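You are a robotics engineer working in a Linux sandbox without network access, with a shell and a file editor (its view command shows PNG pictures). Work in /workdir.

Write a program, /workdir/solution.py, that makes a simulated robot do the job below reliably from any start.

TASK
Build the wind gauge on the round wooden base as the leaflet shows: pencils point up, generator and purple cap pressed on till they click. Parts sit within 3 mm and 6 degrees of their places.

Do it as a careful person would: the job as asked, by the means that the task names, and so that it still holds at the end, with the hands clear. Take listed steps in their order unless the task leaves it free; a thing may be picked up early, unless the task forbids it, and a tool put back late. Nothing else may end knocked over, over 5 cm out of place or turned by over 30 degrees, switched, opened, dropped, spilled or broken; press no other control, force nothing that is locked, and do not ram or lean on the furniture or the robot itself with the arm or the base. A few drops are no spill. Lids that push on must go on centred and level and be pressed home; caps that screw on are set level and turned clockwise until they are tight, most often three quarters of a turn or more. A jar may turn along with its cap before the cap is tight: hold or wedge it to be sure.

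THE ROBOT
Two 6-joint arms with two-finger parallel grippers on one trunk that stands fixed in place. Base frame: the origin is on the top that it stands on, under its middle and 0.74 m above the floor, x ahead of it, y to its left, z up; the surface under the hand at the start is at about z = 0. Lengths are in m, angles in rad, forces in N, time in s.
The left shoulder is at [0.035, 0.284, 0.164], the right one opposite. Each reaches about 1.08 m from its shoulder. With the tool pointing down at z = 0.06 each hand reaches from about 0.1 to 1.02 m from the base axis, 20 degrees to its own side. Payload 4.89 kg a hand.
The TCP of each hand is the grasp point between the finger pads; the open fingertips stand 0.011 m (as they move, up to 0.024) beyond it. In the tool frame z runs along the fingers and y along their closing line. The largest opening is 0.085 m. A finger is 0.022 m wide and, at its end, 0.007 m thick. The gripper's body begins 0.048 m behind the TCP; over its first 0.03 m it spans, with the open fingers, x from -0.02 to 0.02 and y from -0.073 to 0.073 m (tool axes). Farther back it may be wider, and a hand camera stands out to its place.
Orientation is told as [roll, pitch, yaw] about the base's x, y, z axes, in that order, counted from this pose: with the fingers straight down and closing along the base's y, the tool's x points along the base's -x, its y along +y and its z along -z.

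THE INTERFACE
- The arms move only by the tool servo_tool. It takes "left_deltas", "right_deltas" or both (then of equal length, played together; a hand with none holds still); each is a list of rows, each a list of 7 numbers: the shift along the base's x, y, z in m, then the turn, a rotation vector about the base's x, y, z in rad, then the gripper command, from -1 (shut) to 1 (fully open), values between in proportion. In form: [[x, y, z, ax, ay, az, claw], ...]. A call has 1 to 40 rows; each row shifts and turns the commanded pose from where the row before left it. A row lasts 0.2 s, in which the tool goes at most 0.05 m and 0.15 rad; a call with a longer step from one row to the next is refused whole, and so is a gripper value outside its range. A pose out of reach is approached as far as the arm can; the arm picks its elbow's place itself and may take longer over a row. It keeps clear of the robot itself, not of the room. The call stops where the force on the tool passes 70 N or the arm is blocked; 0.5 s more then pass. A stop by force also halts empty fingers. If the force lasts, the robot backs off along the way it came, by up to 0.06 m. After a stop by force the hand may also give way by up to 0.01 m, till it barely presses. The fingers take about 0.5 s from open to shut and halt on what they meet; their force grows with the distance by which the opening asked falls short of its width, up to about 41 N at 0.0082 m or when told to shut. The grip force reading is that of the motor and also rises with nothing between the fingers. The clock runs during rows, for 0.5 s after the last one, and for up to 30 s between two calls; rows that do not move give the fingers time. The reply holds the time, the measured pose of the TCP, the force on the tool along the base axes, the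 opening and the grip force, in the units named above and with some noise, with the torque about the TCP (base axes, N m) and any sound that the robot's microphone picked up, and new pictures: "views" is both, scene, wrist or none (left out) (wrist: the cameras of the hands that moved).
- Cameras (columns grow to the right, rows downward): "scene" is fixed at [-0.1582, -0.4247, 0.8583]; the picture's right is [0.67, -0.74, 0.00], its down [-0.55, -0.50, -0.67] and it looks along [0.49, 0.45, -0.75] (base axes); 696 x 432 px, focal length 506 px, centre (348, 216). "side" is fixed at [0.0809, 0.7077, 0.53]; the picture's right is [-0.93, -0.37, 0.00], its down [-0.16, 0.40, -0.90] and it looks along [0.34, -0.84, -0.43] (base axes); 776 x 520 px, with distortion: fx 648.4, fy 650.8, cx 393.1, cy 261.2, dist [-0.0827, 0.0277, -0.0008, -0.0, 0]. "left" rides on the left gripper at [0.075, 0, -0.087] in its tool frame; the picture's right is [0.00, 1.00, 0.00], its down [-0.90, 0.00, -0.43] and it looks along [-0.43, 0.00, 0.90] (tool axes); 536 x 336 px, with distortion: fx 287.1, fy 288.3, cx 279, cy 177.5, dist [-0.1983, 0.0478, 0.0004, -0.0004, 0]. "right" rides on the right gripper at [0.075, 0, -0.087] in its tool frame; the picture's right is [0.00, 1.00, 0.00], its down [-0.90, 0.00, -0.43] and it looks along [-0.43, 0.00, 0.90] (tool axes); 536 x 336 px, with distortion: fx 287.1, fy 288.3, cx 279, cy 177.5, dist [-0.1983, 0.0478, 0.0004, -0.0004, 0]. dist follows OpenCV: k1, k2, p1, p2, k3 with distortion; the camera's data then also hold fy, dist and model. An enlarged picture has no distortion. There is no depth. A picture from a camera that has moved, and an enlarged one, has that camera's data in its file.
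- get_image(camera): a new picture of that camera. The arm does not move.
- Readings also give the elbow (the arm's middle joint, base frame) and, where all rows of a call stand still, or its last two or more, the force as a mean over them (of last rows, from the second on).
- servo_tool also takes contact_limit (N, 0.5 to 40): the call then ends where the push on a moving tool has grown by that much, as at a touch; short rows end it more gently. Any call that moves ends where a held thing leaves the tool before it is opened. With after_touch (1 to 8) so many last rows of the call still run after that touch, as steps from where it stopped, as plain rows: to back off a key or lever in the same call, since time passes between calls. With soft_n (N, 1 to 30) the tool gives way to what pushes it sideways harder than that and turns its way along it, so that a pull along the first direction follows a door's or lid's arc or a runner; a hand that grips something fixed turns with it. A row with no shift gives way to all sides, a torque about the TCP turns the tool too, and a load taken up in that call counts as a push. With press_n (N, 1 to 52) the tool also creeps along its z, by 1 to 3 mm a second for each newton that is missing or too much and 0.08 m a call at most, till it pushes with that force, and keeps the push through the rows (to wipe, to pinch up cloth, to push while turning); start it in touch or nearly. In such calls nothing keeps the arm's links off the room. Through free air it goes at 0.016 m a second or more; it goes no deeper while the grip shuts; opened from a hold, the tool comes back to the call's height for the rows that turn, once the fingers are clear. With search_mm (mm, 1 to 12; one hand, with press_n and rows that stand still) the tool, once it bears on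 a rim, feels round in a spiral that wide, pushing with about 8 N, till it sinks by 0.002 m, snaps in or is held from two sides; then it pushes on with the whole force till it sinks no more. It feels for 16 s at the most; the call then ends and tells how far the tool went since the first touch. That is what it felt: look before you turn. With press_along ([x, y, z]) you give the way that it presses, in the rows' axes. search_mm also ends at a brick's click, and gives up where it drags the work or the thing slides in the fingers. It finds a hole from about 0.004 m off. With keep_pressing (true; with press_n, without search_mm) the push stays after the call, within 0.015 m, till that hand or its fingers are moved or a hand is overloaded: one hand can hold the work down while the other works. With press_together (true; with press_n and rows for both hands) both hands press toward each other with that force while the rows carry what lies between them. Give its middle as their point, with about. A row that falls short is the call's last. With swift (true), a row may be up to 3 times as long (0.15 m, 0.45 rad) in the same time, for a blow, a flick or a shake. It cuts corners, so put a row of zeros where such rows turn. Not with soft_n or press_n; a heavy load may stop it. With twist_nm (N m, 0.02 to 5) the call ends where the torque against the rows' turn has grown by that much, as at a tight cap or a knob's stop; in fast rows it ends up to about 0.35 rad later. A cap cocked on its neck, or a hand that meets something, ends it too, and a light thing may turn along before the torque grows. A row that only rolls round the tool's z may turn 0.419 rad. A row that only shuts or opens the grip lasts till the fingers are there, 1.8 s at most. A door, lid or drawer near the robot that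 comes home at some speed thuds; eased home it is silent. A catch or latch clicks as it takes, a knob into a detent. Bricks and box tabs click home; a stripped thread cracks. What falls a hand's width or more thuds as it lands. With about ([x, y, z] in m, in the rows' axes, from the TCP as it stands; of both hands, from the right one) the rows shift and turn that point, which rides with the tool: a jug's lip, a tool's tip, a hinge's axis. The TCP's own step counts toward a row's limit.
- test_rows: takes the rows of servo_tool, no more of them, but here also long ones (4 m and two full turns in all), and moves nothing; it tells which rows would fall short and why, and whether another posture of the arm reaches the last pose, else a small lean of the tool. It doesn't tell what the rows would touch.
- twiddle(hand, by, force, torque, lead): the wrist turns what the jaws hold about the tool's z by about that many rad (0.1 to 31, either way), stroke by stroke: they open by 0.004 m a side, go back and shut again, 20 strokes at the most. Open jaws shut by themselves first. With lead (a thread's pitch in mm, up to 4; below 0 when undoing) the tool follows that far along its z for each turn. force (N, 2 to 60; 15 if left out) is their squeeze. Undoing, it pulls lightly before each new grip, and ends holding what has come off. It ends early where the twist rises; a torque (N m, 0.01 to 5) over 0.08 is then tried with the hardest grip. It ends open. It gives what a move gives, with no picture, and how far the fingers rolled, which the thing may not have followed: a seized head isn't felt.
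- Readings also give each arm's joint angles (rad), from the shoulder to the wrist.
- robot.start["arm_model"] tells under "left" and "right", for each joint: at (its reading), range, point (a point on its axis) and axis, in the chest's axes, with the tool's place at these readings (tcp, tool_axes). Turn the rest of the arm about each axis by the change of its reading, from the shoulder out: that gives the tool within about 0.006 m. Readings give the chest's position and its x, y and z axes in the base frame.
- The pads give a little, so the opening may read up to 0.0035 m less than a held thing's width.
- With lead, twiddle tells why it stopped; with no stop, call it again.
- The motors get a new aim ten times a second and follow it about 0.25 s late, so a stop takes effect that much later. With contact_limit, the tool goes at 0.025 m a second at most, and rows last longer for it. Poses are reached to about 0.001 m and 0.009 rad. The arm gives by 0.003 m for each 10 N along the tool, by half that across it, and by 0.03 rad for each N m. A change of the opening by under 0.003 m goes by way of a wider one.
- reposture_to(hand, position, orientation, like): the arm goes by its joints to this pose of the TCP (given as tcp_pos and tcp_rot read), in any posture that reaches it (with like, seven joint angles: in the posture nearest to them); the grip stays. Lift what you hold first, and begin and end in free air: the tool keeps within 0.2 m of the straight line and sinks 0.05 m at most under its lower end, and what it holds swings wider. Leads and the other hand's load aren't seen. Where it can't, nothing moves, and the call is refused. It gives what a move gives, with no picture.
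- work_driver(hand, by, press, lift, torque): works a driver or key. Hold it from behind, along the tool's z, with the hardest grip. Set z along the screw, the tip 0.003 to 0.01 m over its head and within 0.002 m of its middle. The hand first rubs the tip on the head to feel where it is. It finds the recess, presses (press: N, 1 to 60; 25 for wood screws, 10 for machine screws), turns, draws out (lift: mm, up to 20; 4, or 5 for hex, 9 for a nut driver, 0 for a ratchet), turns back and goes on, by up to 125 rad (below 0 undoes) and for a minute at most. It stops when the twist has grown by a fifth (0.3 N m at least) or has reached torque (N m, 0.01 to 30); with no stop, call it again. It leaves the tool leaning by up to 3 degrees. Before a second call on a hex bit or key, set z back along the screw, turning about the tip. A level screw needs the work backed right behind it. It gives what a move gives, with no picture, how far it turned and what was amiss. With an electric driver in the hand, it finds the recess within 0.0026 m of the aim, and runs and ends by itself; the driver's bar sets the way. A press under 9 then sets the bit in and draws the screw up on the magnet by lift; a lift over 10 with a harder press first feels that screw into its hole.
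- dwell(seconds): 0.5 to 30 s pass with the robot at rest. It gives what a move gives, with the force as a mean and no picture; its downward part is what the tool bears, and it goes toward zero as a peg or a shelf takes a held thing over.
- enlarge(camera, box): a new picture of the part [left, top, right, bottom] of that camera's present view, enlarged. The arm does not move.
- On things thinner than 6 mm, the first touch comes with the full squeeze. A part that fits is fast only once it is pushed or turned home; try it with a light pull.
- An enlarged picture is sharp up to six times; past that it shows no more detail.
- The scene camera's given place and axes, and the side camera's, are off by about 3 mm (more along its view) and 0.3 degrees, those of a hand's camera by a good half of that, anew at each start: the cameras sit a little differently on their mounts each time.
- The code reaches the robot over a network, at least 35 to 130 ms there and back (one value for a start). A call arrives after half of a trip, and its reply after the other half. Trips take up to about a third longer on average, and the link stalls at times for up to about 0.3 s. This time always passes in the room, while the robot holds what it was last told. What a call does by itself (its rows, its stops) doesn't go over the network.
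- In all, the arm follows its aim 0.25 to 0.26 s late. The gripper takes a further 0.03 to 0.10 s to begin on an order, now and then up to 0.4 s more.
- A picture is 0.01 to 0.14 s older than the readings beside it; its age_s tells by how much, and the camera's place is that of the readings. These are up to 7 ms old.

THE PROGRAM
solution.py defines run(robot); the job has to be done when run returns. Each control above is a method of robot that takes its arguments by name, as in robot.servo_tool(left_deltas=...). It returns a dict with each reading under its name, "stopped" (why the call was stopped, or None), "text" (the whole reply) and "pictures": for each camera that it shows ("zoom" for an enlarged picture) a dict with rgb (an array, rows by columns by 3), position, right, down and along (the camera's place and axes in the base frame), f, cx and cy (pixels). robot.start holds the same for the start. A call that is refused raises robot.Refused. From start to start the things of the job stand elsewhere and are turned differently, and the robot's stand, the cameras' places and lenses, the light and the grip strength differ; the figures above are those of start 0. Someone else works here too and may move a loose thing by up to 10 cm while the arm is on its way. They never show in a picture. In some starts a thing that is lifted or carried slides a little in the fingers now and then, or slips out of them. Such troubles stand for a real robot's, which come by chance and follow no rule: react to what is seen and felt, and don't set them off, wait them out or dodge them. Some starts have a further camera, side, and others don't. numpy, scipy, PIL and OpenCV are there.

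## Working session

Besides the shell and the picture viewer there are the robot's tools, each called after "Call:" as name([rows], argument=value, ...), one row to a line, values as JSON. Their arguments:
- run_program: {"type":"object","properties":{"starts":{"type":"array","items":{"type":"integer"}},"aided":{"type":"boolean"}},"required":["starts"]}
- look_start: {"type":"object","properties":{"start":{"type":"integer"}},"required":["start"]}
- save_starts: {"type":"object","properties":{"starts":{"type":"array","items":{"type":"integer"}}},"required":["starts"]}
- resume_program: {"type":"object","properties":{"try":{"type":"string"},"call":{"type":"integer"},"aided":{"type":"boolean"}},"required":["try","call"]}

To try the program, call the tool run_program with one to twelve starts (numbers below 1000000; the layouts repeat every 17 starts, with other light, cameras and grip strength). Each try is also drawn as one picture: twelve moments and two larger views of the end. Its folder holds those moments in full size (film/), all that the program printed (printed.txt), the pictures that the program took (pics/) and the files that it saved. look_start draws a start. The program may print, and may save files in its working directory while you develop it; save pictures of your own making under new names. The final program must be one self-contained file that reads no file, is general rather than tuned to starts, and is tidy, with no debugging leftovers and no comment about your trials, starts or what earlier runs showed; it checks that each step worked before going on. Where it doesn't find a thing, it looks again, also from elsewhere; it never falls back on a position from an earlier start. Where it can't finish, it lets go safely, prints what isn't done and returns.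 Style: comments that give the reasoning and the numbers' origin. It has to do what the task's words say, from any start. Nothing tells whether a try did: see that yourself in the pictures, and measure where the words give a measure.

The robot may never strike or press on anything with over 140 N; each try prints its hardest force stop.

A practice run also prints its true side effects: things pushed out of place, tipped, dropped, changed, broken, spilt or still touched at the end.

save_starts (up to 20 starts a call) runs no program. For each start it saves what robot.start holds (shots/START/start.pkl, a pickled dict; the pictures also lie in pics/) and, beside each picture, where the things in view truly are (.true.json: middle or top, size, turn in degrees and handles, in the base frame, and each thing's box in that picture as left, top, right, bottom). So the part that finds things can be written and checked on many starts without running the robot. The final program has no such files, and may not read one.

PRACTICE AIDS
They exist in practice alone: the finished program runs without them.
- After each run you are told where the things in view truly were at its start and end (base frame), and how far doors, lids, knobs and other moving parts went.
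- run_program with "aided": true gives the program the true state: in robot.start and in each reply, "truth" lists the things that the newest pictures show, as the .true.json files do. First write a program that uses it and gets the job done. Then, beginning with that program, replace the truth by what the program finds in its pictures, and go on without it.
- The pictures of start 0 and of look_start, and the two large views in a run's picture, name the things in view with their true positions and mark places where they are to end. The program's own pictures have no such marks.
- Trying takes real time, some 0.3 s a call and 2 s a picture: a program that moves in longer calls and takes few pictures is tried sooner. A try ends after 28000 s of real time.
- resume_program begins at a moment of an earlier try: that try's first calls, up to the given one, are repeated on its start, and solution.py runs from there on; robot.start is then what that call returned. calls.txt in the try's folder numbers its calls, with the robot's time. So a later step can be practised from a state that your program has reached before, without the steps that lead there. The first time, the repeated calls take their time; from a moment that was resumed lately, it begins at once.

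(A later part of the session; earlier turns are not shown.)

```bash
cd /workdir && cat src/10_head.py src/20_shapes.py src/30_parts.py
```

```text
"""Build the wind gauge of the leaflet with two arms and their hand cameras.

Every part is modelled as a solid. The program finds the parts by matching the solids' edges
to enlarged pictures, plans each grip and path against a model of the room, measures how a
part sits in the fingers, lowers it into place under force control and then checks by eye
that it is where the leaflet wants it. A step that fails is tried again from a new look.

Lengths are in metres, except in the outlines of solids, which are in millimetres.
A pose is a 4 x 4 matrix.
"""
import itertools
from contextlib import suppress
from copy import copy
from dataclasses import dataclass, replace
from functools import cached_property, lru_cache

import cv2
import numpy as np
from scipy.spatial import ConvexHull
from scipy.spatial.transform import Rotation

MM = 0.001
DEG = np.pi / 180
X, Y, Z = np.eye(3)
HANDS = ("left", "right")


class Setback(Exception):
    """A step did not work out, but may be tried again."""


# --------------------------------------------------------------------------------------------
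# Poses

def frame(rotation=np.eye(3), origin=(0, 0, 0)):
    pose = np.eye(4)
    pose[:3, :3], pose[:3, 3] = rotation, origin
    return pose


def shift(x=0.0, y=0.0, z=0.0):
    return frame(origin=(x, y, z))


def turn(axis, angle=1.0):
    return frame(Rotation.from_rotvec(np.multiply(axis, angle)).as_matrix())


def inverse(pose):
    return frame(pose[:3, :3].T, -pose[:3, :3].T @ pose[:3, 3])


def carry(pose, points):
    return np.asarray(points) @ pose[:3, :3].T + pose[:3, 3]


def length(vectors):
    return np.sqrt(np.einsum("...i,...i", vectors, vectors))


def unit(vectors):
    vectors = np.asarray(vectors, float)
    return vectors / np.maximum(length(vectors), 1e-12)[..., None]


def angle_between(a, b):
    return np.arccos(np.clip(unit(a) @ unit(b), -1, 1))


def heading(vector):
    return np.arctan2(vector[1], vector[0])


def slanted(tilt, bearing):
    """The direction that leans from the vertical by a tilt, towards a bearing; both in degrees."""
    return turn(Z, bearing * DEG)[:3, :3] @ turn(Y, tilt * DEG)[:3, 2]


def swing(a, b):
    """The shortest turn that takes direction a to direction b."""
    axis = np.cross(a, b)
    if length(axis) < 1e-9:
        axis = np.cross(a, X if abs(unit(a)[0]) < 0.9 else Y)
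    return turn(unit(axis), angle_between(a, b))


def difference(start, end):
    """The shift and the rotation vector, both in the base's axes, from one pose to another."""
    twist = Rotation.from_matrix(end[:3, :3] @ start[:3, :3].T).as_rotvec()
    return np.r_[end[:3, 3] - start[:3, 3], twist]


def moved(pose, step):
    """The pose after a shift, or after a step as difference() gives it."""
    rotation = turn(step[3:])[:3, :3] @ pose[:3, :3] if len(step) == 6 else pose[:3, :3]
    return frame(rotation, pose[:3, 3] + step[:3])


def box_distance(offsets, half):
    """Signed distance to boxes of the given half sizes, from offsets to their middles."""
    beyond = np.abs(offsets) - half
    return length(np.maximum(beyond, 0)) + np.minimum(beyond.max(-1), 0)


def box_crossing(offsets, ways, half):
    """After how many of its ways a ray enters and leaves a box, from an offset to its middle."""
    ways = np.where(ways == 0, 1e-12, ways)
    middle, spread = -offsets / ways, half / np.abs(ways)
    return np.maximum((middle - spread).max(-1), 0), (middle + spread).min(-1)


# --------------------------------------------------------------------------------------------
# Solids

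def arc(radius, first, last, centre=(0, 0), step=6):
    """Points on a circle between two angles, in degrees."""
    angles = np.linspace(first, last, int(abs(last - first) / step) + 2) * DEG
    return list(np.add(centre, radius * np.c_[np.cos(angles), np.sin(angles)]))


def circle(radius, centre=(0, 0)):
    return arc(radius, 0, 360, centre, step=12)[:-1]


def rectangle(x0, x1, y0, y1):
    return [(x0, y0), (x1, y0), (x1, y1), (x0, y1)]


def repeated(points, times):
    """A piece of outline, repeated round the origin."""
    turns = [turn(Z, 2 * np.pi * i / times)[:2, :2] for i in range(times)]
    return [rotation @ point for rotation in turns for point in points]


class Solid:
    """Outlines swept along z over a span (a prism) or, without a span, round z (as on a lathe).

    An outline runs anticlockwise round the material, so clockwise round a hole.
    """
    CELL = 0.1 * MM     # of the map of depths
    SPACING = 1.0 * MM  # of the points on edges and faces
    SHARP = 20 * DEG    # a lesser bend in an outline is part of a curve

    def __init__(self, outlines, span=None, place=np.eye(4)):
        self.outlines = [np.array(outline, float) * MM for outline in outlines]
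        self.span = None if span is None else np.array(span) * MM
        self.place, self.unplace = place, inverse(place)
        self.map_depths()
        self.sheets, creases = [], []
        for outline in self.outlines:
            creases += self.sweep_outline(outline)
        self.creases = self.placed(*map(np.concatenate, zip(*creases)))

    def placed(self, points, *directions):
        return [carry(self.place, points)] + [d @ self.place[:3, :3].T for d in directions]

    def map_depths(self):
        corners = np.concatenate(self.outlines)
        self.low = corners.min(0) - MM
        mask = np.zeros(np.ceil((corners.max(0) + MM - self.low) / self.CELL).astype(int)[::-1],
                        np.uint8)
        cv2.fillPoly(mask, [np.int32((outline - self.low) / self.CELL * 16)
                            for outline in self.outlines], 1, shift=4)
        if self.span is None:  # the axis is no surface
            axis = max(0, round(-self.low[0] / self.CELL))
            mask[:, :axis] = mask[:, axis + 1:axis + 2]
        self.depths = cv2.distanceTransform(mask, cv2.DIST_L2, 5) * self.CELL

    def depth(self, points):
        """How far the points lie inside the solid; zero outside."""
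        local = carry(self.unplace, points)
        if self.span is None:
            a, b = np.hypot(local[..., 0], local[..., 1]), local[..., 2]
        else:
            a, b = local[..., 0], local[..., 1]
        rows, columns = self.depths.shape
        depth = self.depths[np.clip((b - self.low[1]) / self.CELL + 0.5, 0, rows - 1).astype(int),
                            np.clip((a - self.low[0]) / self.CELL + 0.5, 0, columns - 1).astype(int)]
        if self.span is not None:
            ends = np.minimum(local[..., 2] - self.span[0], self.span[1] - local[..., 2])
            depth = np.clip(ends, 0, depth)
        return depth

    def sweep(self, points, normals, count):
        """Points, normals and the sweep's direction, each as an array [point, station, 3]."""
        a, b, na, nb = (v[:, None] + np.zeros(count) for v in (*points.T, *normals.T))
        if self.span is None:
            angles = (np.arange(count) + 0.5) * 2 * np.pi / count
            cos, sin = np.cos(angles) + 0 * a, np.sin(angles) + 0 * a
            swept = (a * cos, a * sin, b), (na * cos, na * sin, nb), (-sin, cos, 0 * a)
        else:
            heights = self.span[0] + (np.arange(count) + 0.5) / count * np.ptp(self.span)
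            swept = (a, b, heights + 0 * a), (na, nb, 0 * a), (0 * a, 0 * a, 1 + 0 * a)
        return [np.stack(v, -1) for v in swept]

    def sweep_outline(self, outline):
        """Keep the outline's surface; return its creases as points, normals and tangents."""
        sides = np.roll(outline, -1, 0) - outline
        outward = unit(sides[:, ::-1] * (1, -1))
        before = np.roll(outward, 1, 0)
        sharp = np.sum(outward * before, 1) < np.cos(self.SHARP)
        counts = np.ceil(length(sides) / self.SPACING - 0.01).astype(int)
        side = np.repeat(np.arange(len(sides)), counts)
        share = np.concatenate([(np.arange(n) + 0.5) / n for n in counts])
        points, normals = outline[side] + share[:, None] * sides[side], outward[side]
        if self.span is None:  # the axis is no surface
            normals[points[:, 0] < 1e-6] = 0
        following = np.roll(side, -1)
        smooth = (following == side) | ~sharp[following]

        def stations(radius):
            way = 2 * np.pi * radius if self.span is None else np.ptp(self.span)
            return int(np.ceil(way / self.SPACING))

        count = max(stations(outline[:, 0].max()), 48 if self.span is None else 1)
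        self.sheets.append((*self.placed(*self.sweep(points, normals, count)[:2]), smooth))
        creases = []
        for corner, normal in zip(outline[sharp], unit(outward + before)[sharp]):
            if stations(corner[0]) > 0:
                creases.append([v[0] for v in self.sweep(corner[None], normal[None],
                                                         stations(corner[0]))])
        for height, facing in zip(() if self.span is None else self.span, (-1, 1)):
            ones = np.ones(len(points))
            creases.append([np.c_[points, height * ones], unit(np.c_[normals, facing * ones]),
                            np.c_[-normals[:, 1], normals[:, 0], 0 * ones]])
        return creases

    def contours(self, eye):
        """Where the curved faces turn away from the eye: points, normals and tangents."""
        found = []
        for points, normals, smooth in self.sheets:
            facing = np.einsum("ijk,ijk->ij", normals, eye - points)
            for axis, allowed in ((0, smooth[:, None]), (1, self.span is None)):
                i, j = np.nonzero((facing * np.roll(facing, -1, axis) < 0) & allowed)
                k, m = (i + 1 - axis) % facing.shape[0], (j + axis) % facing.shape[1]
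                share = (facing[i, j] / (facing[i, j] - facing[k, m]))[:, None]
                found.append([v[i, j] + share * (v[k, m] - v[i, j]) for v in (points, normals)])
        points, normals = map(np.concatenate, zip(*found))
        return points, unit(normals), unit(np.cross(normals, eye - points))

    def surface(self):
        """Points and normals all over the solid."""
        found = [(p.reshape(-1, 3), n.reshape(-1, 3)) for p, n, _ in self.sheets]
        found.append(self.creases[:2])
        if self.span is not None:
            step = round(self.SPACING / self.CELL)
            flat = np.argwhere(self.depths[::step, ::step])[:, ::-1] * self.SPACING + self.low
            for height, facing in zip(self.span, (-1, 1)):
                found.append(self.placed(np.c_[flat, np.full(len(flat), height)],
                                         np.tile(facing * Z, (len(flat), 1))))
        return map(np.concatenate, zip(*found))


class Shape:
    """A union of solids."""

    def __init__(self, *solids):
        self.solids = solids
        points, normals = map(np.concatenate, zip(*(solid.surface() for solid in solids)))
        outside = ~self.holds(points + 0.3 * MM * normals)
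        points, normals = points[outside], normals[outside]
        self.low, self.high = points.min(0), points.max(0)
        self.middle, self.half = (self.low + self.high) / 2, (self.high - self.low) / 2
        _, spread = np.unique(np.round(points / (1.5 * MM)), axis=0, return_index=True)
        self.points, self.normals = points[spread], normals[spread]
        self.hull = self.points[ConvexHull(self.points).vertices] - self.middle
        creases = [np.concatenate(v) for v in zip(*(solid.creases for solid in solids))]
        # Where two solids join, a crease of one lies within a face of the other and doesn't show.
        side = np.cross(creases[1], creases[2])
        buried = sum(self.holds(creases[0] + 0.25 * MM * (creases[1] + 2 * sign * side), 0)
                     .astype(int) for sign in (-1, 0, 1))
        self.creases = [v[(buried == 0) | (buried == 2)] for v in creases]

    def holds(self, points, margin=0.15 * MM):
        return np.any([solid.depth(points) > margin for solid in self.solids], 0)

    def hides(self, points, eye):
        """Which of the points the shape hides from the eye, by steps along the lines of sight."""
        ways = unit(eye - points)
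        enter, leave = box_crossing(points - self.middle, ways, self.half)
        counts = np.maximum((leave - enter) / (0.7 * MM), 0).astype(int)
        ray = np.repeat(np.arange(len(points)), counts)
        steps = np.arange(len(ray)) - np.repeat(np.cumsum(counts) - counts, counts) + 0.5
        samples = points[ray] + (enter[ray] + 0.7 * MM * steps)[:, None] * ways[ray]
        return np.bincount(ray, self.holds(samples), len(points)) > 0

    def edges(self, eye):
        """The edges that show from the eye, as points, normals and tangents."""
        found = [self.creases] + [solid.contours(eye) for solid in self.solids]
        points, normals, tangents = map(np.concatenate, zip(*found))
        shown = length(np.cross(tangents, unit(eye - points))) > 0.35  # not seen end-on
        shown[shown] = ~self.hides((points + 0.1 * MM * normals)[shown], eye)
        return points[shown], normals[shown], tangents[shown]


def lathe(profile, place=np.eye(4)):
    return Solid([profile], None, place)


def prism(outline, z0, z1, place=np.eye(4), holes=()):
    return Solid([outline, *(hole[::-1] for hole in holes)], (z0, z1), place)


# --------------------------------------------------------------------------------------------
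# The kit. All sizes were measured in close-ups taken with the hand cameras. In its own frame a
# part stands as it does in the finished gauge, with z up from its underside.

POSTS = repeated([(0, 36)], 3)  # where the three pencils stand
ROUND = 24                      # a round part counts as having this many like sides


class Pinch:
    """Two opposite faces or lines of a part that the pads can close on.

    The patch that both pads touch is given by its middle and its half sizes across and along
    the way down. The cost says how much worse than the best such a hold is.
    """

    def __init__(self, closing, down, width, middle, across, along, cost=0.0):
        self.pose = frame(np.c_[np.cross(closing, down), closing, down], np.multiply(middle, MM))
        self.width, self.cost = width * MM, cost
        self.spots = MM * np.array([(x, 0, z) for x in np.linspace(-across, across, int(across) + 2)
                                    for z in np.linspace(-along, along, int(4 * along) + 2)])


def side_pinch(width, z0, z1, bearing=90, across=0, cost=0.0):
    """A pinch across a part's axis, between two heights; the bearing is in degrees."""
    return Pinch(turn(Z, bearing * DEG)[:3, 0], -Z, width, (0, 0, (z0 + z1) / 2), across, (z1 - z0) / 2, cost)


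class Kind:
    """A sort of thing: its colour, its shape, how often it repeats round z and how it is held."""

    def __init__(self, name, colours, solids, sides=1, pinches=(), reversible=False):
        self.name, self.solids = name, solids
        self.colour, *self.trimmings = colours.split()
        self.sides, self.pinches, self.reversible = sides, pinches, reversible

    @cached_property
    def shape(self):
        return Shape(*self.solids)

    @cached_property
    def symmetries(self):
        """The turns that leave the thing as it is."""
        turns = [turn(Z, 2 * np.pi * i / self.sides) for i in range(self.sides)]
        over = shift(*self.shape.middle) @ turn(Y, np.pi) @ shift(*-self.shape.middle)
        return np.array(turns + [each @ over for each in turns if self.reversible])

    def aligned(self, pose, like):
        """Among the poses that look like the given one, the nearest to another."""
        poses = pose @ self.symmetries
        pose = poses[np.argmax(np.einsum("nij,ij->n", poses[:, :3, :3], like[:3, :3]))]
        if self.sides == ROUND:
            pose = frame((swing(like[:3, 2], pose[:3, 2]) @ like)[:3, :3], pose[:3, 3])
        return pose


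def bevelled(half_width, bevel):
    """The section of a scoop's handle or tab: 14 high, with the lower corners cut."""
    side = [(half_width - bevel, -7), (half_width, bevel - 7), (half_width, 7)]
    return side + [(-x, y) for x, y in side[::-1]]


T_SLOT = [(10, -2.35), (5.4, -2.35), (5.4, -5.4), (0, -5.4), (0, 5.4), (5.4, 5.4), (5.4, 2.35), (10, 2.35)]
ALONG_X = frame(np.c_[Y, Z, X])

BASE = Kind("base", "wood blue", [
    lathe([(0, 0), (62, 0), (62, 11.4), (61.4, 12), (0, 12)]),
    *(lathe([(4.1, 12), (9, 12), (9, 32), (5.3, 32), (4.1, 30.8)], shift(*post * MM)) for post in POSTS)], 3)
# A pencil is 6.9 across its flats and 8 across its corners; it turns by itself to suit the pads.
PENCIL = Kind("pencil", "yellow wood", [
    lathe([(0, 0), (3.75, 0), (3.75, 72), (0.1, 88), (0, 88)])], ROUND, [side_pinch(7.4, 1, 71, across=2)])
SLEEVE = Kind("sleeve", "green", [
    lathe([(4.3, 1), (5.4, 0), (7.45, 0), (7.45, 40), (5.4, 40), (4.3, 39)])], ROUND,
    [side_pinch(15, 1, 39)], reversible=True)
DECK = Kind("deck", "blue", [
    prism(repeated(arc(10, 0, 180, POSTS[0], 12) + arc(20, 120, 180, step=12), 3), 0, 8,
          holes=[circle(4.5, post) for post in POSTS]),
    lathe([(12.3, 8), (16.3, 8), (16.3, 20), (13.3, 20), (12.3, 19)])], 3,
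    [side_pinch(32.6, 9, 19.5, bearing) for bearing in (0, 15, 30, 45)]
    + [Pinch(X, -Z, 20, (0, 28, 4), 8, 3.5, cost=1.5)])
GENERATOR = Kind("generator", "metal", [
    lathe([(0, 0), (11.7, 0), (11.7, 4), (11.9, 4), (11.9, 25.4), (11.3, 26), (5, 26), (5, 27.5), (2, 27.5),
           (2, 61.5), (1, 62.5), (0, 62.5)])], ROUND,
    [side_pinch(24, 1, 25), side_pinch(4, 36, 61, cost=2)])
HUB = Kind("hub", "orange", [
    prism(repeated([(18, -8.9), (18, 8.9)], 4), 0, 3, holes=[circle(2.25)]),
    prism(repeated([(18, -8.9), *np.add(T_SLOT, (8, 0)), (18, 8.9)], 4), 3, 17, holes=[circle(2.25)])], 4,
    [side_pinch(36, 3, 16.5, across=8), side_pinch(38, 3, 16.5, 45, across=6)])
# A scoop's x points out from the hub, from the back of its tab, and its y out of the bowl's mouth.
SCOOP = Kind("scoop", "white", [
    prism(bevelled(5, 1.2), 0, 4.8, ALONG_X), prism(bevelled(2, 1.2), 4.8, 37.5, ALONG_X),
    lathe(arc(17, -90, 0) + [(17, 0.5), (16, 0.5)] + arc(16, 0, -90),
          shift(53.5 * MM, 2 * MM) @ turn(X, -90 * DEG))], 1,
    [Pinch(Y, -Z, 4, (23, 0, 0.5), 11, 5.5), Pinch(Z, -Y, 14, (2.4, 0, 0), 2.2, 3.8),
     Pinch(Z, -Y, 14, (21, 0, 0), 12, 1, cost=0.5)]
    + [Pinch(turn(Y, angle * DEG)[:3, 2], -Y, 34, (53.5, 0.5, 0), 2, 2, cost=1) for angle in (-40, -20, 0, 20, 40)])
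DISC = Kind("disc", "black", [
    lathe([(2.25, 1.1), (3.4, 0), (16.9, 0), (16.9, 8), (3.4, 8), (2.25, 6.9)])], ROUND,
    [side_pinch(34, 0.5, 7.5), Pinch(Z, -X, 8, (10, 0, 0), 8, 5, cost=1)], reversible=True)
CAP = Kind("cap", "purple", [
    lathe([(2.1, 1), (3.2, 0), (8, 0), *arc(2.5, 0, 90, (5.5, 12.5), 12), (0, 15), (0, 10), (2.1, 10)])], ROUND,
    [side_pinch(16, 3, 12.5)])
KIT = {"yellow": (PENCIL, 3), "green": (SLEEVE, 3), "blue": (DECK, 1), "metal": (GENERATOR, 1),
       "orange": (HUB, 1), "red": (SCOOP, 1), "white": (SCOOP, 3), "black": (DISC, 1), "purple": (CAP, 1)}

# The wooden fixtures on the mat, which the fingers have to keep clear of.
HOLDER = Kind("holder", "wood", [lathe([(5.2, 0), (10, 0), (10, 20), (5.2, 20)])], ROUND)
PEG = Kind("peg", "wood", [lathe([(0, 0), (3.3, 0), (3.3, 14.5), (0, 14.5)])], ROUND)
STAND = Kind("stand", "wood", [
    prism(rectangle(0, 42, -10, 10), 0, 14),
    prism([(0, -10), (16, -10), *np.add(T_SLOT, (6, 0)), (16, 10), (0, 10)], 14, 27)])
STOPS = Kind("stops", "wood", [prism(rectangle(-12, 12, -70, -63), 0, 7, turn(Z, angle * DEG))
                               for angle in (0, 120, 240)], 3)


class Thing:
    """A part or a fixture, and where it is believed to be."""

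    def __init__(self, kind, pose, colour=None, loose=False):
        self.kind, self.shape, self.pose = kind, kind.shape, pose
        self.colour, self.loose = colour or kind.colour, loose
        self.evidence = 0.0  # on which it was recognised

    @property
    def colours(self):
        return self.colour, *self.kind.trimmings

    @property
    def middle(self):
        return carry(self.pose, self.shape.middle)

    @property
    def radius(self):
        return length(self.shape.half)

    def box(self):
        return self.pose @ shift(*self.shape.middle), self.shape.half

    def corners(self, margin=0.0):
        signs = np.array(list(itertools.product((-1, 1), repeat=3)))
        return carry(self.pose, self.shape.middle + signs * (self.shape.half + margin))

    def points(self):
        return carry(self.pose, self.shape.points)

    def normals(self):
        return self.shape.normals @ self.pose[:3, :3].T
```

```bash
cd /workdir && cat src/40_arms.py src/45_vision.py
```

```text
# --------------------------------------------------------------------------------------------
# The robot's geometry

TOOL_DOWN = np.diag([-1.0, 1, -1])  # the tool's axes at roll = pitch = yaw = 0
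FULL_OPENING = 0.085


def tip_reach(opening):
    """How far the fingertips stand beyond the TCP.

    The fingers swing on links 57.5 mm long; that gives the 11 to 24 mm of the robot's notes.
    """
    return np.sqrt(0.0575 ** 2 - (opening / 2 - 0.0057) ** 2) - 0.033


def gripper_boxes(opening):
    """The hand as boxes (middles, half sizes) in the tool frame, for y >= 0; the pad comes first.

    The sizes are from the robot's notes and from pictures that one hand took of the other.
    """
    y, z = opening / 2 / MM, tip_reach(opening) / MM
    limits = MM * np.array([
        (-11, 11, y, y + 7, z - 38, z),                    # pad
        (-8, 8, y + 6, y + 14, z - 38, z - 6),             # its backing
        (-15, 15, y, y + 20, z - 48, z - 33),              # knuckle
        (-20, 20, y + 1, y + 34, z - 58, z - 41),          # links
        (-20, 20, y + 1, max(55, y + 34), -50, z - 58),
        (-20, 20, -1, max(68, y + 31), -100, -48),         # palm and cranks
        (-38, 38, -1, 38, -150, -100),                     # body
        (-55, -30, -1, 17, -119, -80),                     # connector
        (63, 101, -1, 16, -115, -80),                      # camera
        (38, 70, -1, 5, -126, -100)])                      # its stalk
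    return (limits[:, ::2] + limits[:, 1::2]) / 2, (limits[:, 1::2] - limits[:, ::2]) / 2


def gripper_distance(points, opening):
    """The distance of points in the tool frame to the hand."""
    middles, halves = gripper_boxes(opening)
    folded = np.array(points)
    folded[..., 1] = np.abs(folded[..., 1])
    return box_distance(folded[..., None, :] - middles, halves).min(-1)


@lru_cache(None)
def gripper_points(opening):
    """Points along the edges of the hand's boxes, in the tool frame."""
    grid = np.array(list(itertools.product(np.linspace(-1, 1, 9), repeat=3)))
    wires = grid[np.sum(np.abs(grid) == 1, 1) >= 2]
    points = np.concatenate([middle + half * wires for middle, half in zip(*gripper_boxes(opening))])
    return np.r_[points, points * (1, -1, 1)]


class Arm:
    """Kinematics of one arm, and a chain of balls that wraps it.

    The lengths are those of robot.start["arm_model"]. The left arm is the mirror image of the
    right one, so all is worked out for a right arm and mirrored. The joint that never moves
    is left out.
    """
    UPPER, FORE, SIDE, WRIST, TOOL = 0.425, 0.392, 0.134, 0.1, 0.242
    # Within the joints' ranges; the fifth keeps 22 degrees from where the wrist's axes line up.
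    LIMITS = np.array([(-2.8, 2.8), (-1.5, 1.8), (0.3, 2.8), (-1.0, 4.6), (0.38, 2.76), (-3.0, 3.0)])
    HAND_BALLS = np.array([(0, 0, -0.242, 0.044), (0, 0, -0.27, 0.042), (0, 0, -0.205, 0.042),
                           (0, 0, -0.165, 0.042), (0, 0, -0.122, 0.044), (-0.04, 0, -0.1, 0.028),
                           (0.083, 0, -0.098, 0.025), (0, 0.04, -0.07, 0.035),
                           (0, -0.04, -0.07, 0.035), (0, 0.025, -0.03, 0.03),
                           (0, -0.025, -0.03, 0.03), (0, 0.018, 0.006, 0.022),
                           (0, -0.018, 0.006, 0.022)])
    LINK_BALLS, SHOULDER_BALLS = 31, 3
    COLUMN = slice(0, 4)          # the balls of the base, which stay put
    INNER = slice(0, 14)          # base, shoulder and upper arm
    FOREARM = slice(18, 25)
    OUTER = slice(26, None)       # wrist and hand
    HAND = slice(-9, None)
    LINKS = slice(0, -9)
    # The robot keeps its own parts further apart than they need; found with test_rows.
    SHYNESS = MM * np.repeat([16, 20, 20, 26, 6, 0], [4, 3, 7, 4, 20, 7])

    def __init__(self, start, hand):
        self.base = np.add(start["arm_model"][hand]["point"][0], start["chest position"])
        self.mirror = np.array([1, -1 if hand == "left" else 1, 1])

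    def joints(self, poses):
        """The joint angles for tool poses, elbow up; NaN where there are none within limits."""
        poses = np.reshape(poses, (-1, 4, 4))
        axes = poses[:, :3, :3] * self.mirror * self.mirror[:, None]
        wrist = (poses[:, :3, 3] - self.base) * self.mirror - self.TOOL * axes[:, :, 2]
        with np.errstate(invalid="ignore"):
            radius = np.hypot(wrist[:, 0], wrist[:, 1])
            pan = np.arctan2(wrist[:, 1], wrist[:, 0]) - np.arcsin(self.SIDE / radius)
            rest = Rotation.from_rotvec(np.nan_to_num(-pan)[:, None] * Z).as_matrix() @ axes @ TOOL_DOWN
            pitch = np.arctan2(rest[:, 0, 2], rest[:, 2, 2])
            ahead = np.sqrt(radius ** 2 - self.SIDE ** 2) - self.WRIST * np.cos(pitch)
            up = wrist[:, 2] + self.WRIST * np.sin(pitch)
            elbow = np.arccos((ahead ** 2 + up ** 2 - self.UPPER ** 2 - self.FORE ** 2)
                              / (2 * self.UPPER * self.FORE))
            lift = np.arctan2(ahead, up) - np.arctan2(self.FORE * np.sin(elbow),
                                                      self.UPPER + self.FORE * np.cos(elbow))
            joints = np.c_[pan, lift, elbow, lift + elbow - pitch,
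                           np.arccos(np.clip(-rest[:, 1, 2], -1, 1)),
                           -np.arctan2(rest[:, 1, 0], rest[:, 1, 1])]
        joints[~np.all((joints > self.LIMITS[:, 0]) & (joints < self.LIMITS[:, 1]), 1)] = np.nan
        return joints

    def skeleton(self, joints):
        """Tool poses; and elbow, first wrist joint, the link after it and the arm plane's normal."""
        pan, lift, elbow, bend, tilt, roll = np.reshape(joints, (-1, 6)).T
        pitch = lift + elbow - bend
        ahead = np.c_[np.cos(pan), np.sin(pan), 0 * pan]
        side = np.cross(Z, ahead) * self.mirror

        def link(angle):
            return (np.sin(angle)[:, None] * ahead + np.cos(angle)[:, None] * Z) * self.mirror

        middle = self.base + self.UPPER * link(lift)
        wrist = middle + self.FORE * link(lift + elbow)
        onward = link(pitch + np.pi / 2)
        axes = (Rotation.from_rotvec(pan[:, None] * Z)
                * Rotation.from_euler("YXZ", np.c_[pitch, np.pi / 2 - tilt, -roll])).as_matrix()
        poses = np.tile(np.eye(4), (len(pan), 1, 1))
        poses[:, :3, :3] = axes @ TOOL_DOWN * self.mirror * self.mirror[:, None]
        poses[:, :3, 3] = wrist + self.SIDE * side + self.WRIST * onward + self.TOOL * poses[:, :3, 2]
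        return poses, middle, wrist, onward, side

    def tool(self, joints):
        return self.skeleton(joints)[0]

    def balls(self, joints):
        """Centres [posture, ball, 3] and radii of the balls round the arm."""
        poses, elbow, wrist, onward, side = self.skeleton(joints)
        base = self.base + 0 * side
        chain = [(base - 0.13 * Z, 0.078)] + [(base + z * Z, 0.068) for z in (-0.07, -0.02, 0.025)]
        chain += [(base + s * side, 0.066) for s in (0.06, 0.11, 0.155)]
        chain += [(base + 0.138 * side + s * (elbow - base), 0.06 if s < 0.2 else 0.054)
                  for s in np.arange(1, 8) / 8]
        chain += [(elbow + s * side, 0.066) for s in (0.155, 0.1, 0.05, 0.007)]
        chain += [(elbow + 0.007 * side + s * (wrist - elbow), 0.047) for s in np.arange(1, 8) / 8]
        chain += [(wrist + s * side, 0.045) for s in (-0.015, 0.03, 0.08, 0.134)]
        chain += [(wrist + self.SIDE * side + s * onward, 0.044) for s in (-0.022, 0.05)]
        hand = np.einsum("nij,kj->nki", poses[:, :3, :3], self.HAND_BALLS[:, :3]) + poses[:, None, :3, 3]
        centres, radii = zip(*chain)
        return np.concatenate([np.stack(centres, 1), hand], 1), np.r_[radii, self.HAND_BALLS[:, 3]]

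    @classmethod
    def shy(cls, centres, radii):
        """The balls as large as the robot takes them to be when it keeps clear of itself."""
        return centres, radii + cls.SHYNESS[:len(radii)]

    def own_clearance(self, centres, radii):
        """How far wrist and hand keep from the rest of their own arm."""
        pairs = (self.OUTER, self.INNER), (self.HAND, self.FOREARM)
        return np.min([ball_gap((centres[:, a], radii[a]), (centres[:, b], radii[b]))
                       for a, b in pairs], 0)


def ball_gap(one, other):
    """The least gap between two sets of balls, for each posture."""
    apart = length(one[0][:, :, None] - other[0][:, None])
    return (apart - one[1][:, None] - other[1]).min((1, 2))


# --------------------------------------------------------------------------------------------
# Measuring in pictures

def camera_frame(picture):
    axes = Rotation.from_matrix(np.c_[picture["right"], picture["down"], picture["along"]])
    return frame(axes.as_matrix(), picture["position"])


def sample(image, pixels):
    """The image's values at an array [rows, columns, 2] of pixel positions."""
    return cv2.remap(image, np.float32(pixels), None, cv2.INTER_LINEAR, borderMode=cv2.BORDER_REPLICATE)


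def relative_slopes(rgb):
    """The colours' gradients along x and y, relative to the brightness there."""
    scale = 8 * (cv2.GaussianBlur(rgb.max(2), (0, 0), 6) + 40)[..., None]
    return [cv2.Sobel(rgb, -1, dx, 1 - dx) / scale for dx in (1, 0)]


def clearness(rise):
    """How sure an edge with that relative gradient is, from 0 to 1."""
    excess = np.maximum(rise - 0.004, 0)  # 0.004 is the grain's share
    return excess / (excess + 0.015)


# Hue (degrees), saturation and brightness, least and most: what the parts show under warm and
# cold, dim and glaring light, with some room to spare.
TINTS = {"red": ((-15, 0.5, 0.1), (10, 1, 1)), "orange": ((11, 0.56, 0.1), (33, 1, 1)),
         "yellow": ((28, 0.42, 0.1), (55, 1, 1)), "green": ((105, 0.3, 0.1), (165, 1, 1)),
         "blue": ((205, 0.36, 0.1), (235, 1, 1)), "purple": ((258, 0.24, 0.1), (320, 1, 1)),
         "white": ((-20, 0, 0.28), (340, 0.3, 1)), "metal": ((-20, 0, 0.12), (340, 0.3, 1)),
         "black": ((-20, 0, 0), (340, 0.35, 0.36)), "wood": ((22, 0.2, 0.15), (55, 0.6, 1))}
GREYS = ("white", "metal", "black")


def shades(colour):
    """The colours that one can be mistaken for."""
    return next(family for family in (GREYS, ("wood", "yellow", "orange"), (colour,)) if colour in family)


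def grown(mask, pixels):
    size = 2 * int(np.ceil(pixels)) + 1
    return cv2.dilate(np.uint8(mask), cv2.getStructuringElement(cv2.MORPH_ELLIPSE, (size, size))) > 0


def distinct(spots, along, cell):
    """One of each bunch of edge points that a picture can't tell apart, by place and direction."""
    directions = np.round(np.arctan2(along[:, 1], along[:, 0]) * 3 / np.pi) % 3
    return np.sort(np.unique(np.c_[np.round(spots / cell), directions] @ (1 << 22, 4, 1), return_index=True)[1])


def in_sight(points, eye, arms, blockers):
    """Which of the points neither an arm (tool pose, opening, balls) nor a blocker hides from the eye."""
    shown = np.ones(len(points), bool)
    for tool, opening, centres, radii in arms:
        along = np.clip(unit(points - eye) @ (centres - eye).T, 0, length(points - eye)[:, None])
        shown &= np.all(length(centres - eye) ** 2 - along ** 2 > radii ** 2, 1)
        middles, halves = gripper_boxes(opening)
        count = 6 if length(eye - tool[:3, 3]) < 0.125 else 10  # a camera doesn't see itself
        middles = np.r_[middles[:count], middles[:count] * (1, -1, 1)]
        halves = np.tile(halves[:count], (2, 1)) + 0.3 * MM
        local = carry(inverse(tool), points)[:, None]
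        enter, leave = box_crossing(local - middles, carry(inverse(tool), eye) - local, halves)
        shown &= ~np.any(enter < np.minimum(leave, 1), 1)
    for thing in blockers:
        if shown.any():
            back = inverse(thing.pose)
            shown[shown] = ~thing.shape.hides(carry(back, points[shown]), carry(back, eye))
    return shown


class View:
    """An enlarged picture (which has no distortion), with its camera and where the arms were."""
    interest = np.ones((1, 1), np.float32)  # how much the edges count at each pixel

    def __init__(self, picture, hand, mount, mount_error, arms):
        self.rgb = np.float32(picture["rgb"])
        self.hand, self.arms = hand, arms
        # The picture's axes have more digits than the tool's. But its place is off by an amount
        # that doesn't turn with the hand, so the place is taken from the TCP's.
        self.told = camera_frame(picture)
        self.told[:3, 3] = arms[HANDS.index(hand)][0][:3, 3] - self.told[:3, :3] @ inverse(mount)[:3, 3]
        self.camera = self.told @ mount_error
        # The given centre counts from the picture's corner, array indices from a pixel's middle.
        self.focal, self.centre = picture["f"], np.array([picture["cx"], picture["cy"]]) - 0.5

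    @property
    def eye(self):
        return self.camera[:3, 3]

    @cached_property
    def slopes(self):
        return [slope * self.interest[..., None] for slope in relative_slopes(cv2.GaussianBlur(self.rgb, (0, 0), 1.0))]

    def without_lines(self, scale):
        """The picture without the mat's grid, whose lines are 0.6 mm wide; scale is in pixels a metre."""
        return cv2.morphologyEx(self.rgb, cv2.MORPH_OPEN, np.ones((2 * int(0.6 * MM * scale) + 3,) * 2))

    def tinted(self, colours):
        hsv = cv2.cvtColor(cv2.GaussianBlur(self.rgb, (0, 0), 0.8) / 256, cv2.COLOR_RGB2HSV)
        hsv[..., 0] = (hsv[..., 0] + 20) % 360 - 20
        return np.any([cv2.inRange(hsv, *TINTS[colour]) for colour in colours], 0)

    def within(self, mask):
        """The same picture, in which only the edges within a mask count."""
        view = copy(self)
        vars(view).pop("slopes", None)
        view.interest = self.interest * mask
        return view

    def only(self, colours):
        return self.within(grown(self.tinted(colours), 1 + self.focal / 250))

    def silhouette(self, things, margin):
        """The pixels that things cover, with a margin round them."""
        rows, columns = self.rgb.shape[:2]
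        covered = np.zeros((rows, columns), bool)
        for thing in things:
            pixels, depths = self.project(thing.points())
            if depths.min() > 0.02:
                mask = np.zeros((rows + 2, columns + 2), bool)
                mask[tuple(np.clip(pixels + 1.5, 0, (columns + 1, rows + 1)).astype(int).T[::-1])] = True
                covered |= grown(mask[1:-1, 1:-1], 1 + (margin + MM) * self.focal / depths.mean())
        return covered

    def project(self, points):
        local = carry(inverse(self.camera), points)
        return self.centre + self.focal * local[..., :2] / local[..., 2:], local[..., 2]

    def rays(self, pixels):
        flat = (np.asarray(pixels) - self.centre) / self.focal
        return unit(np.concatenate([flat, np.ones_like(flat[..., :1])], -1) @ self.camera[:3, :3].T)

    def on_level(self, pixels, height):
        """The points at that height which the pixels show."""
        rays = self.rays(pixels)
        return self.eye + rays * ((height - self.eye[2]) / rays[..., 2:])

    def shows(self, points, blockers=()):
        """Which of the points are in the picture, and hidden neither by an arm nor by a blocker."""
        pixels, depths = self.project(points)
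        shown = (depths > 0) & np.all((pixels > 3) & (pixels < np.subtract(self.rgb.shape[1::-1], 4)), 1)
        shown[shown] = in_sight(points[shown], self.eye, self.arms, blockers)
        return shown

    def edges_of(self, shape, pose, blockers=()):
        """The points and tangents, in the shape's frame, of the edges that this picture shows."""
        points, normals, tangents = shape.edges(carry(inverse(pose), self.eye))
        shown = self.shows(carry(pose, points + 0.1 * MM * normals), blockers)
        points, tangents = points[shown], tangents[shown]
        pixels, ahead = (self.project(carry(pose, each))[0] for each in (points, points + MM * tangents))
        kept = distinct(pixels, ahead - pixels, 3)
        return points[kept], tangents[kept]

    def match(self, points, tangents, reach):
        """Seek each model edge within reach in the picture, across its direction.

        Returns how far off it is found (in metres at its distance), how clear it is there
        (0 to 1), and the direction in space in which that offset counts.
        """
        pixels, depths = self.project(points)
        along = unit(self.project(points + 0.1 * MM * tangents)[0] - pixels)
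        across = along[:, ::-1] * (1, -1)
        span = max(reach * self.focal / np.median(depths), 2.0)
        steps = np.linspace(-span, span, 2 * int(np.ceil(span)) + 3)
        dx, dy = (sample(slope, pixels[:, None] + steps[:, None] * across[:, None]) for slope in self.slopes)
        rise, skew = (length(dx * way[:, :1, None] + dy * way[:, 1:, None]) for way in (across, along))
        before, here, after = rise[:, :-2], rise[:, 1:-1], rise[:, 2:]
        offsets = steps[1:-1] + (steps[1] - steps[0]) * np.clip(
            (before - after) / np.minimum(2 * (before - 2 * here + after), -1e-9), -0.5, 0.5)
        clear = clearness(here - 1.5 * skew[:, 1:-1]) * ((here > before) & (here >= after))
        best = np.arange(len(points)), np.argmax(clear * np.exp(-2 * (offsets / span) ** 2), 1)
        flat = (pixels - self.centre) / self.focal
        ways = np.c_[across, -np.sum(across * flat, 1)] @ self.camera[:3, :3].T
        return offsets[best] * depths / self.focal, clear[best], ways


class Cutout:
    """The surroundings of a spot in a picture, turned to face the spot and scaled to cells."""
    BINS = 12  # of an edge's direction

    def __init__(self, view, spot, radius, cell):
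        self.spot, self.cell, self.count = spot, cell, int(radius / cell) + 2
        self.distance = length(spot - view.eye)
        self.axes = (swing(view.camera[:3, 2], spot - view.eye) @ view.camera)[:3, :3]
        self.eye = view.eye
        cells = np.moveaxis(np.mgrid[-self.count:self.count + 1, -self.count:self.count + 1][::-1], 0, -1)
        grid = spot + cell * cells @ self.axes[:, :2].T
        scale = view.focal / self.distance
        plain = view.without_lines(scale) if cell > 0.7 * MM else view.rgb
        smooth = cv2.GaussianBlur(plain, (0, 0), max(0.7, 0.55 * cell * scale))
        pixels = view.project(grid)[0]
        self.rgb = sample(smooth, pixels)
        coarse = view.shows(grid[::3, ::3].reshape(-1, 3)).reshape(grid[::3, ::3].shape[:2])
        self.shown = np.kron(coarse, np.ones((3, 3), bool))[:len(grid), :len(grid)]
        self.maps = self.edge_maps(cells + self.count, self.shown * sample(view.interest, pixels))

    def edge_maps(self, pixels, interest):
        """For each direction, how clearly an edge that runs across it passes near each cell."""
        dx, dy = relative_slopes(self.rgb)
        xx, xy, yy = (np.sum(a * b, 2) for a, b in ((dx, dx), (dx, dy), (dy, dy)))
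        rise, angle = np.sqrt(np.hypot(xx - yy, 2 * xy)), np.arctan2(2 * xy, xx - yy) / 2
        across = np.stack([np.cos(angle), np.sin(angle)], -1)
        crest = (rise >= sample(rise, pixels + across)) & (rise > sample(rise, pixels - across))
        clear = clearness(rise) * crest * interest
        apart = np.abs((angle / np.pi * self.BINS - np.arange(self.BINS)[:, None, None] + self.BINS / 2)
                       % self.BINS - self.BINS / 2)
        lines = np.float32(clear * np.clip(2 - apart, 0, 1))
        return np.array([np.minimum(2.7 * cv2.GaussianBlur(each, (0, 0), 1.1), 1) for each in lines])

    def template(self, points, tangents):
        """The rows of cells (map, down, right), counted from the middle, that edges fall on."""
        local, along = (points - self.eye) @ self.axes, tangents @ self.axes
        flat = local[..., :2] / local[..., 2:]
        along = along[..., :2] - flat * along[..., 2:]
        bins = np.round(np.arctan2(along[..., 0], -along[..., 1]) / np.pi * self.BINS) % self.BINS
        return np.concatenate([bins[..., None], np.round(flat[..., ::-1] * self.distance / self.cell)], -1).astype(int)

    def scores(self, cells, reach):
        """The mean of the maps over each template's cells, for all shifts within reach."""
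        steps = int(reach / self.cell)
        windows = np.lib.stride_tricks.sliding_window_view(self.maps, (2 * steps + 1,) * 2, (1, 2))
        down, right = np.moveaxis(np.clip(cells[..., 1:] + self.count - steps, 0, 2 * (self.count - steps)), -1, 0)
        return windows[cells[..., 0], down, right].mean(-3)

    def best_shift(self, scores):
        """The shift in space that belongs to the highest of the scores."""
        cells = np.array(np.unravel_index(np.argmax(scores), scores.shape)) - len(scores) // 2
        return self.axes[:, :2] @ cells[::-1] * self.cell


def nudge(shape, pose, views, reach, firmness, blockers=()):
    """The pose, shifted to where the shape's edges as a whole match all the pictures best."""
    shifts = np.moveaxis(np.mgrid[-14:15, -14:15, -14:15], 0, -1).reshape(29, -1, 3) * reach / 14
    # A shift has to be worth a few edge points, and more where the pose is firmly known.
    total = -np.sum((shifts @ firmness[:3, :3] / 2 + 4 * shifts / reach ** 2) * shifts, -1)
    for view in views:
        points, tangents = view.edges_of(shape, pose, blockers)
        if len(points) > 10:
            points, spot = carry(pose, points), carry(pose, shape.middle)
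            cut = Cutout(view, spot, length(shape.half) + reach, max(reach / 14, 0.35 * MM))
            scores = cut.scores(cut.template(points, tangents @ pose[:3, :3].T), reach)
            total += len(points) * sample(scores, shifts @ cut.axes[:, :2] / cut.cell + len(scores) // 2)
    return moved(pose, shifts.reshape(-1, 3)[np.argmax(total)])


def stiffness(shifts, turns, axes=np.eye(3)):
    """How firmly a pose is known, from the spreads of its shifts and turns along the given axes."""
    both = np.kron(np.eye(2), axes)
    return both @ np.diag(1 / np.r_[np.ones(3) * shifts, np.ones(3) * turns] ** 2) @ both.T


LOOSE = stiffness(0.02, 0.5)
EDGE_SPREAD = 0.4 * MM  # taken as one edge point's error; neighbours err together, hence so large


def edge_equations(view, pose, points, tangents, reach):
    """Weighted linear equations for the step that brings the edges onto the picture's."""
    points = carry(pose, points)
    offsets, clear, ways = view.match(points, tangents @ pose[:3, :3].T, reach)
    weights = np.sqrt(clear / (1 + (3 * offsets / reach) ** 2)) / EDGE_SPREAD
    return points, ways * weights[:, None], offsets * weights


def fit(shape, pose, views, reach=3 * MM, firmness=LOOSE, blockers=()):
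    """The pose near the given one at which the shape's edges lie on the pictures' edges."""
    prior = pose
    if reach > 1.5 * MM:
        pose = nudge(shape, pose, views, reach, firmness, blockers)
    for stage, width in enumerate(np.geomspace(np.clip(reach / 2, 0.6 * MM, 2 * MM), 0.6 * MM, 10)):
        if stage % 4 == 0:
            seen = [(view, *view.edges_of(shape, pose, blockers)) for view in views]
        left, right = firmness.copy(), firmness @ difference(pose, prior)
        for view, points, tangents in seen:
            if len(points):
                points, ways, offsets = edge_equations(view, pose, points, tangents, width)
                rows = np.c_[ways, np.cross(points - pose[:3, 3], ways)]
                left, right = left + rows.T @ rows, right + rows.T @ offsets
        # The damping holds what the edges don't tell, such as a round part's turn about its axis.
        pose = moved(pose, np.linalg.solve(left + stiffness(0.002, 0.05), right))
    return pose


def support(shape, pose, views, blockers=()):
    """For each picture, how well each edge point that should show in it is borne out (0 to 1)."""
    found = []
    for view in views:
        points, tangents = view.edges_of(shape, pose, blockers)
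        if len(points) == 0:
            found.append(np.zeros(0))
            continue
        points = carry(pose, points)
        offsets, clear, _ = view.match(points, tangents @ pose[:3, :3].T, 0.8 * MM)
        slack = 0.25 * MM + 0.7 * view.project(points)[1] / view.focal
        found.append(np.minimum(2 * clear, 1) * np.exp(-0.5 * (offsets / slack) ** 2))
    return found


def calibrate(shape, pose, views, blockers=()):
    """Fit a shape's pose together with the errors of the cameras' mounts.

    A mount's error turns with its hand while the shape stays, so pictures from many sides
    tell them apart. Corrects the views; returns the pose and the errors.
    """
    errors = {hand: np.eye(4) for hand in HANDS}
    # The robot's notes put a hand camera's error at a few millimetres and tenths of a degree.
    firmness = np.diag(np.r_[np.diag(LOOSE), np.tile(np.diag(stiffness(0.003, 0.3 * DEG)), 2)])
    seen = []
    for view in views:  # each picture gets a pose of its own, to match its edges from
        view.camera = view.told
        own = fit(shape, pose, [view], 9 * MM, stiffness(0.006, 0.5 * DEG), blockers)
        local, tangents = view.edges_of(shape, own, blockers)
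        points, ways, offsets = edge_equations(view, own, local, tangents, 0.6 * MM)
        ways = ways @ view.told[:3, :3]
        seen.append((view, local, ways, offsets + np.sum(ways * carry(inverse(view.told), points), 1)))
    for _ in range(4):
        left = firmness.copy()
        right = firmness @ np.concatenate([np.zeros(6)] + [difference(errors[h], np.eye(4)) for h in HANDS])
        for view, local, ways, levels in seen:
            points, outside = carry(inverse(view.camera) @ pose, local), ways @ view.camera[:3, :3].T
            rows, first = np.zeros((len(points), 18)), 6 + 6 * HANDS.index(view.hand)
            rows[:, :6] = np.c_[outside, np.cross(local @ pose[:3, :3].T, outside)]
            rows[:, first:first + 6] = -np.c_[ways, np.cross(points, ways)]
            left, right = left + rows.T @ rows, right + rows.T @ (levels - np.sum(ways * points, 1))
        step = np.linalg.solve(left, right).reshape(3, 6)
        pose = moved(pose, step[0])
        errors = {hand: moved(errors[hand], change) for hand, change in zip(HANDS, step[1:])}
        for view in views:
            view.camera = view.told @ errors[view.hand]
    return pose, errors
```

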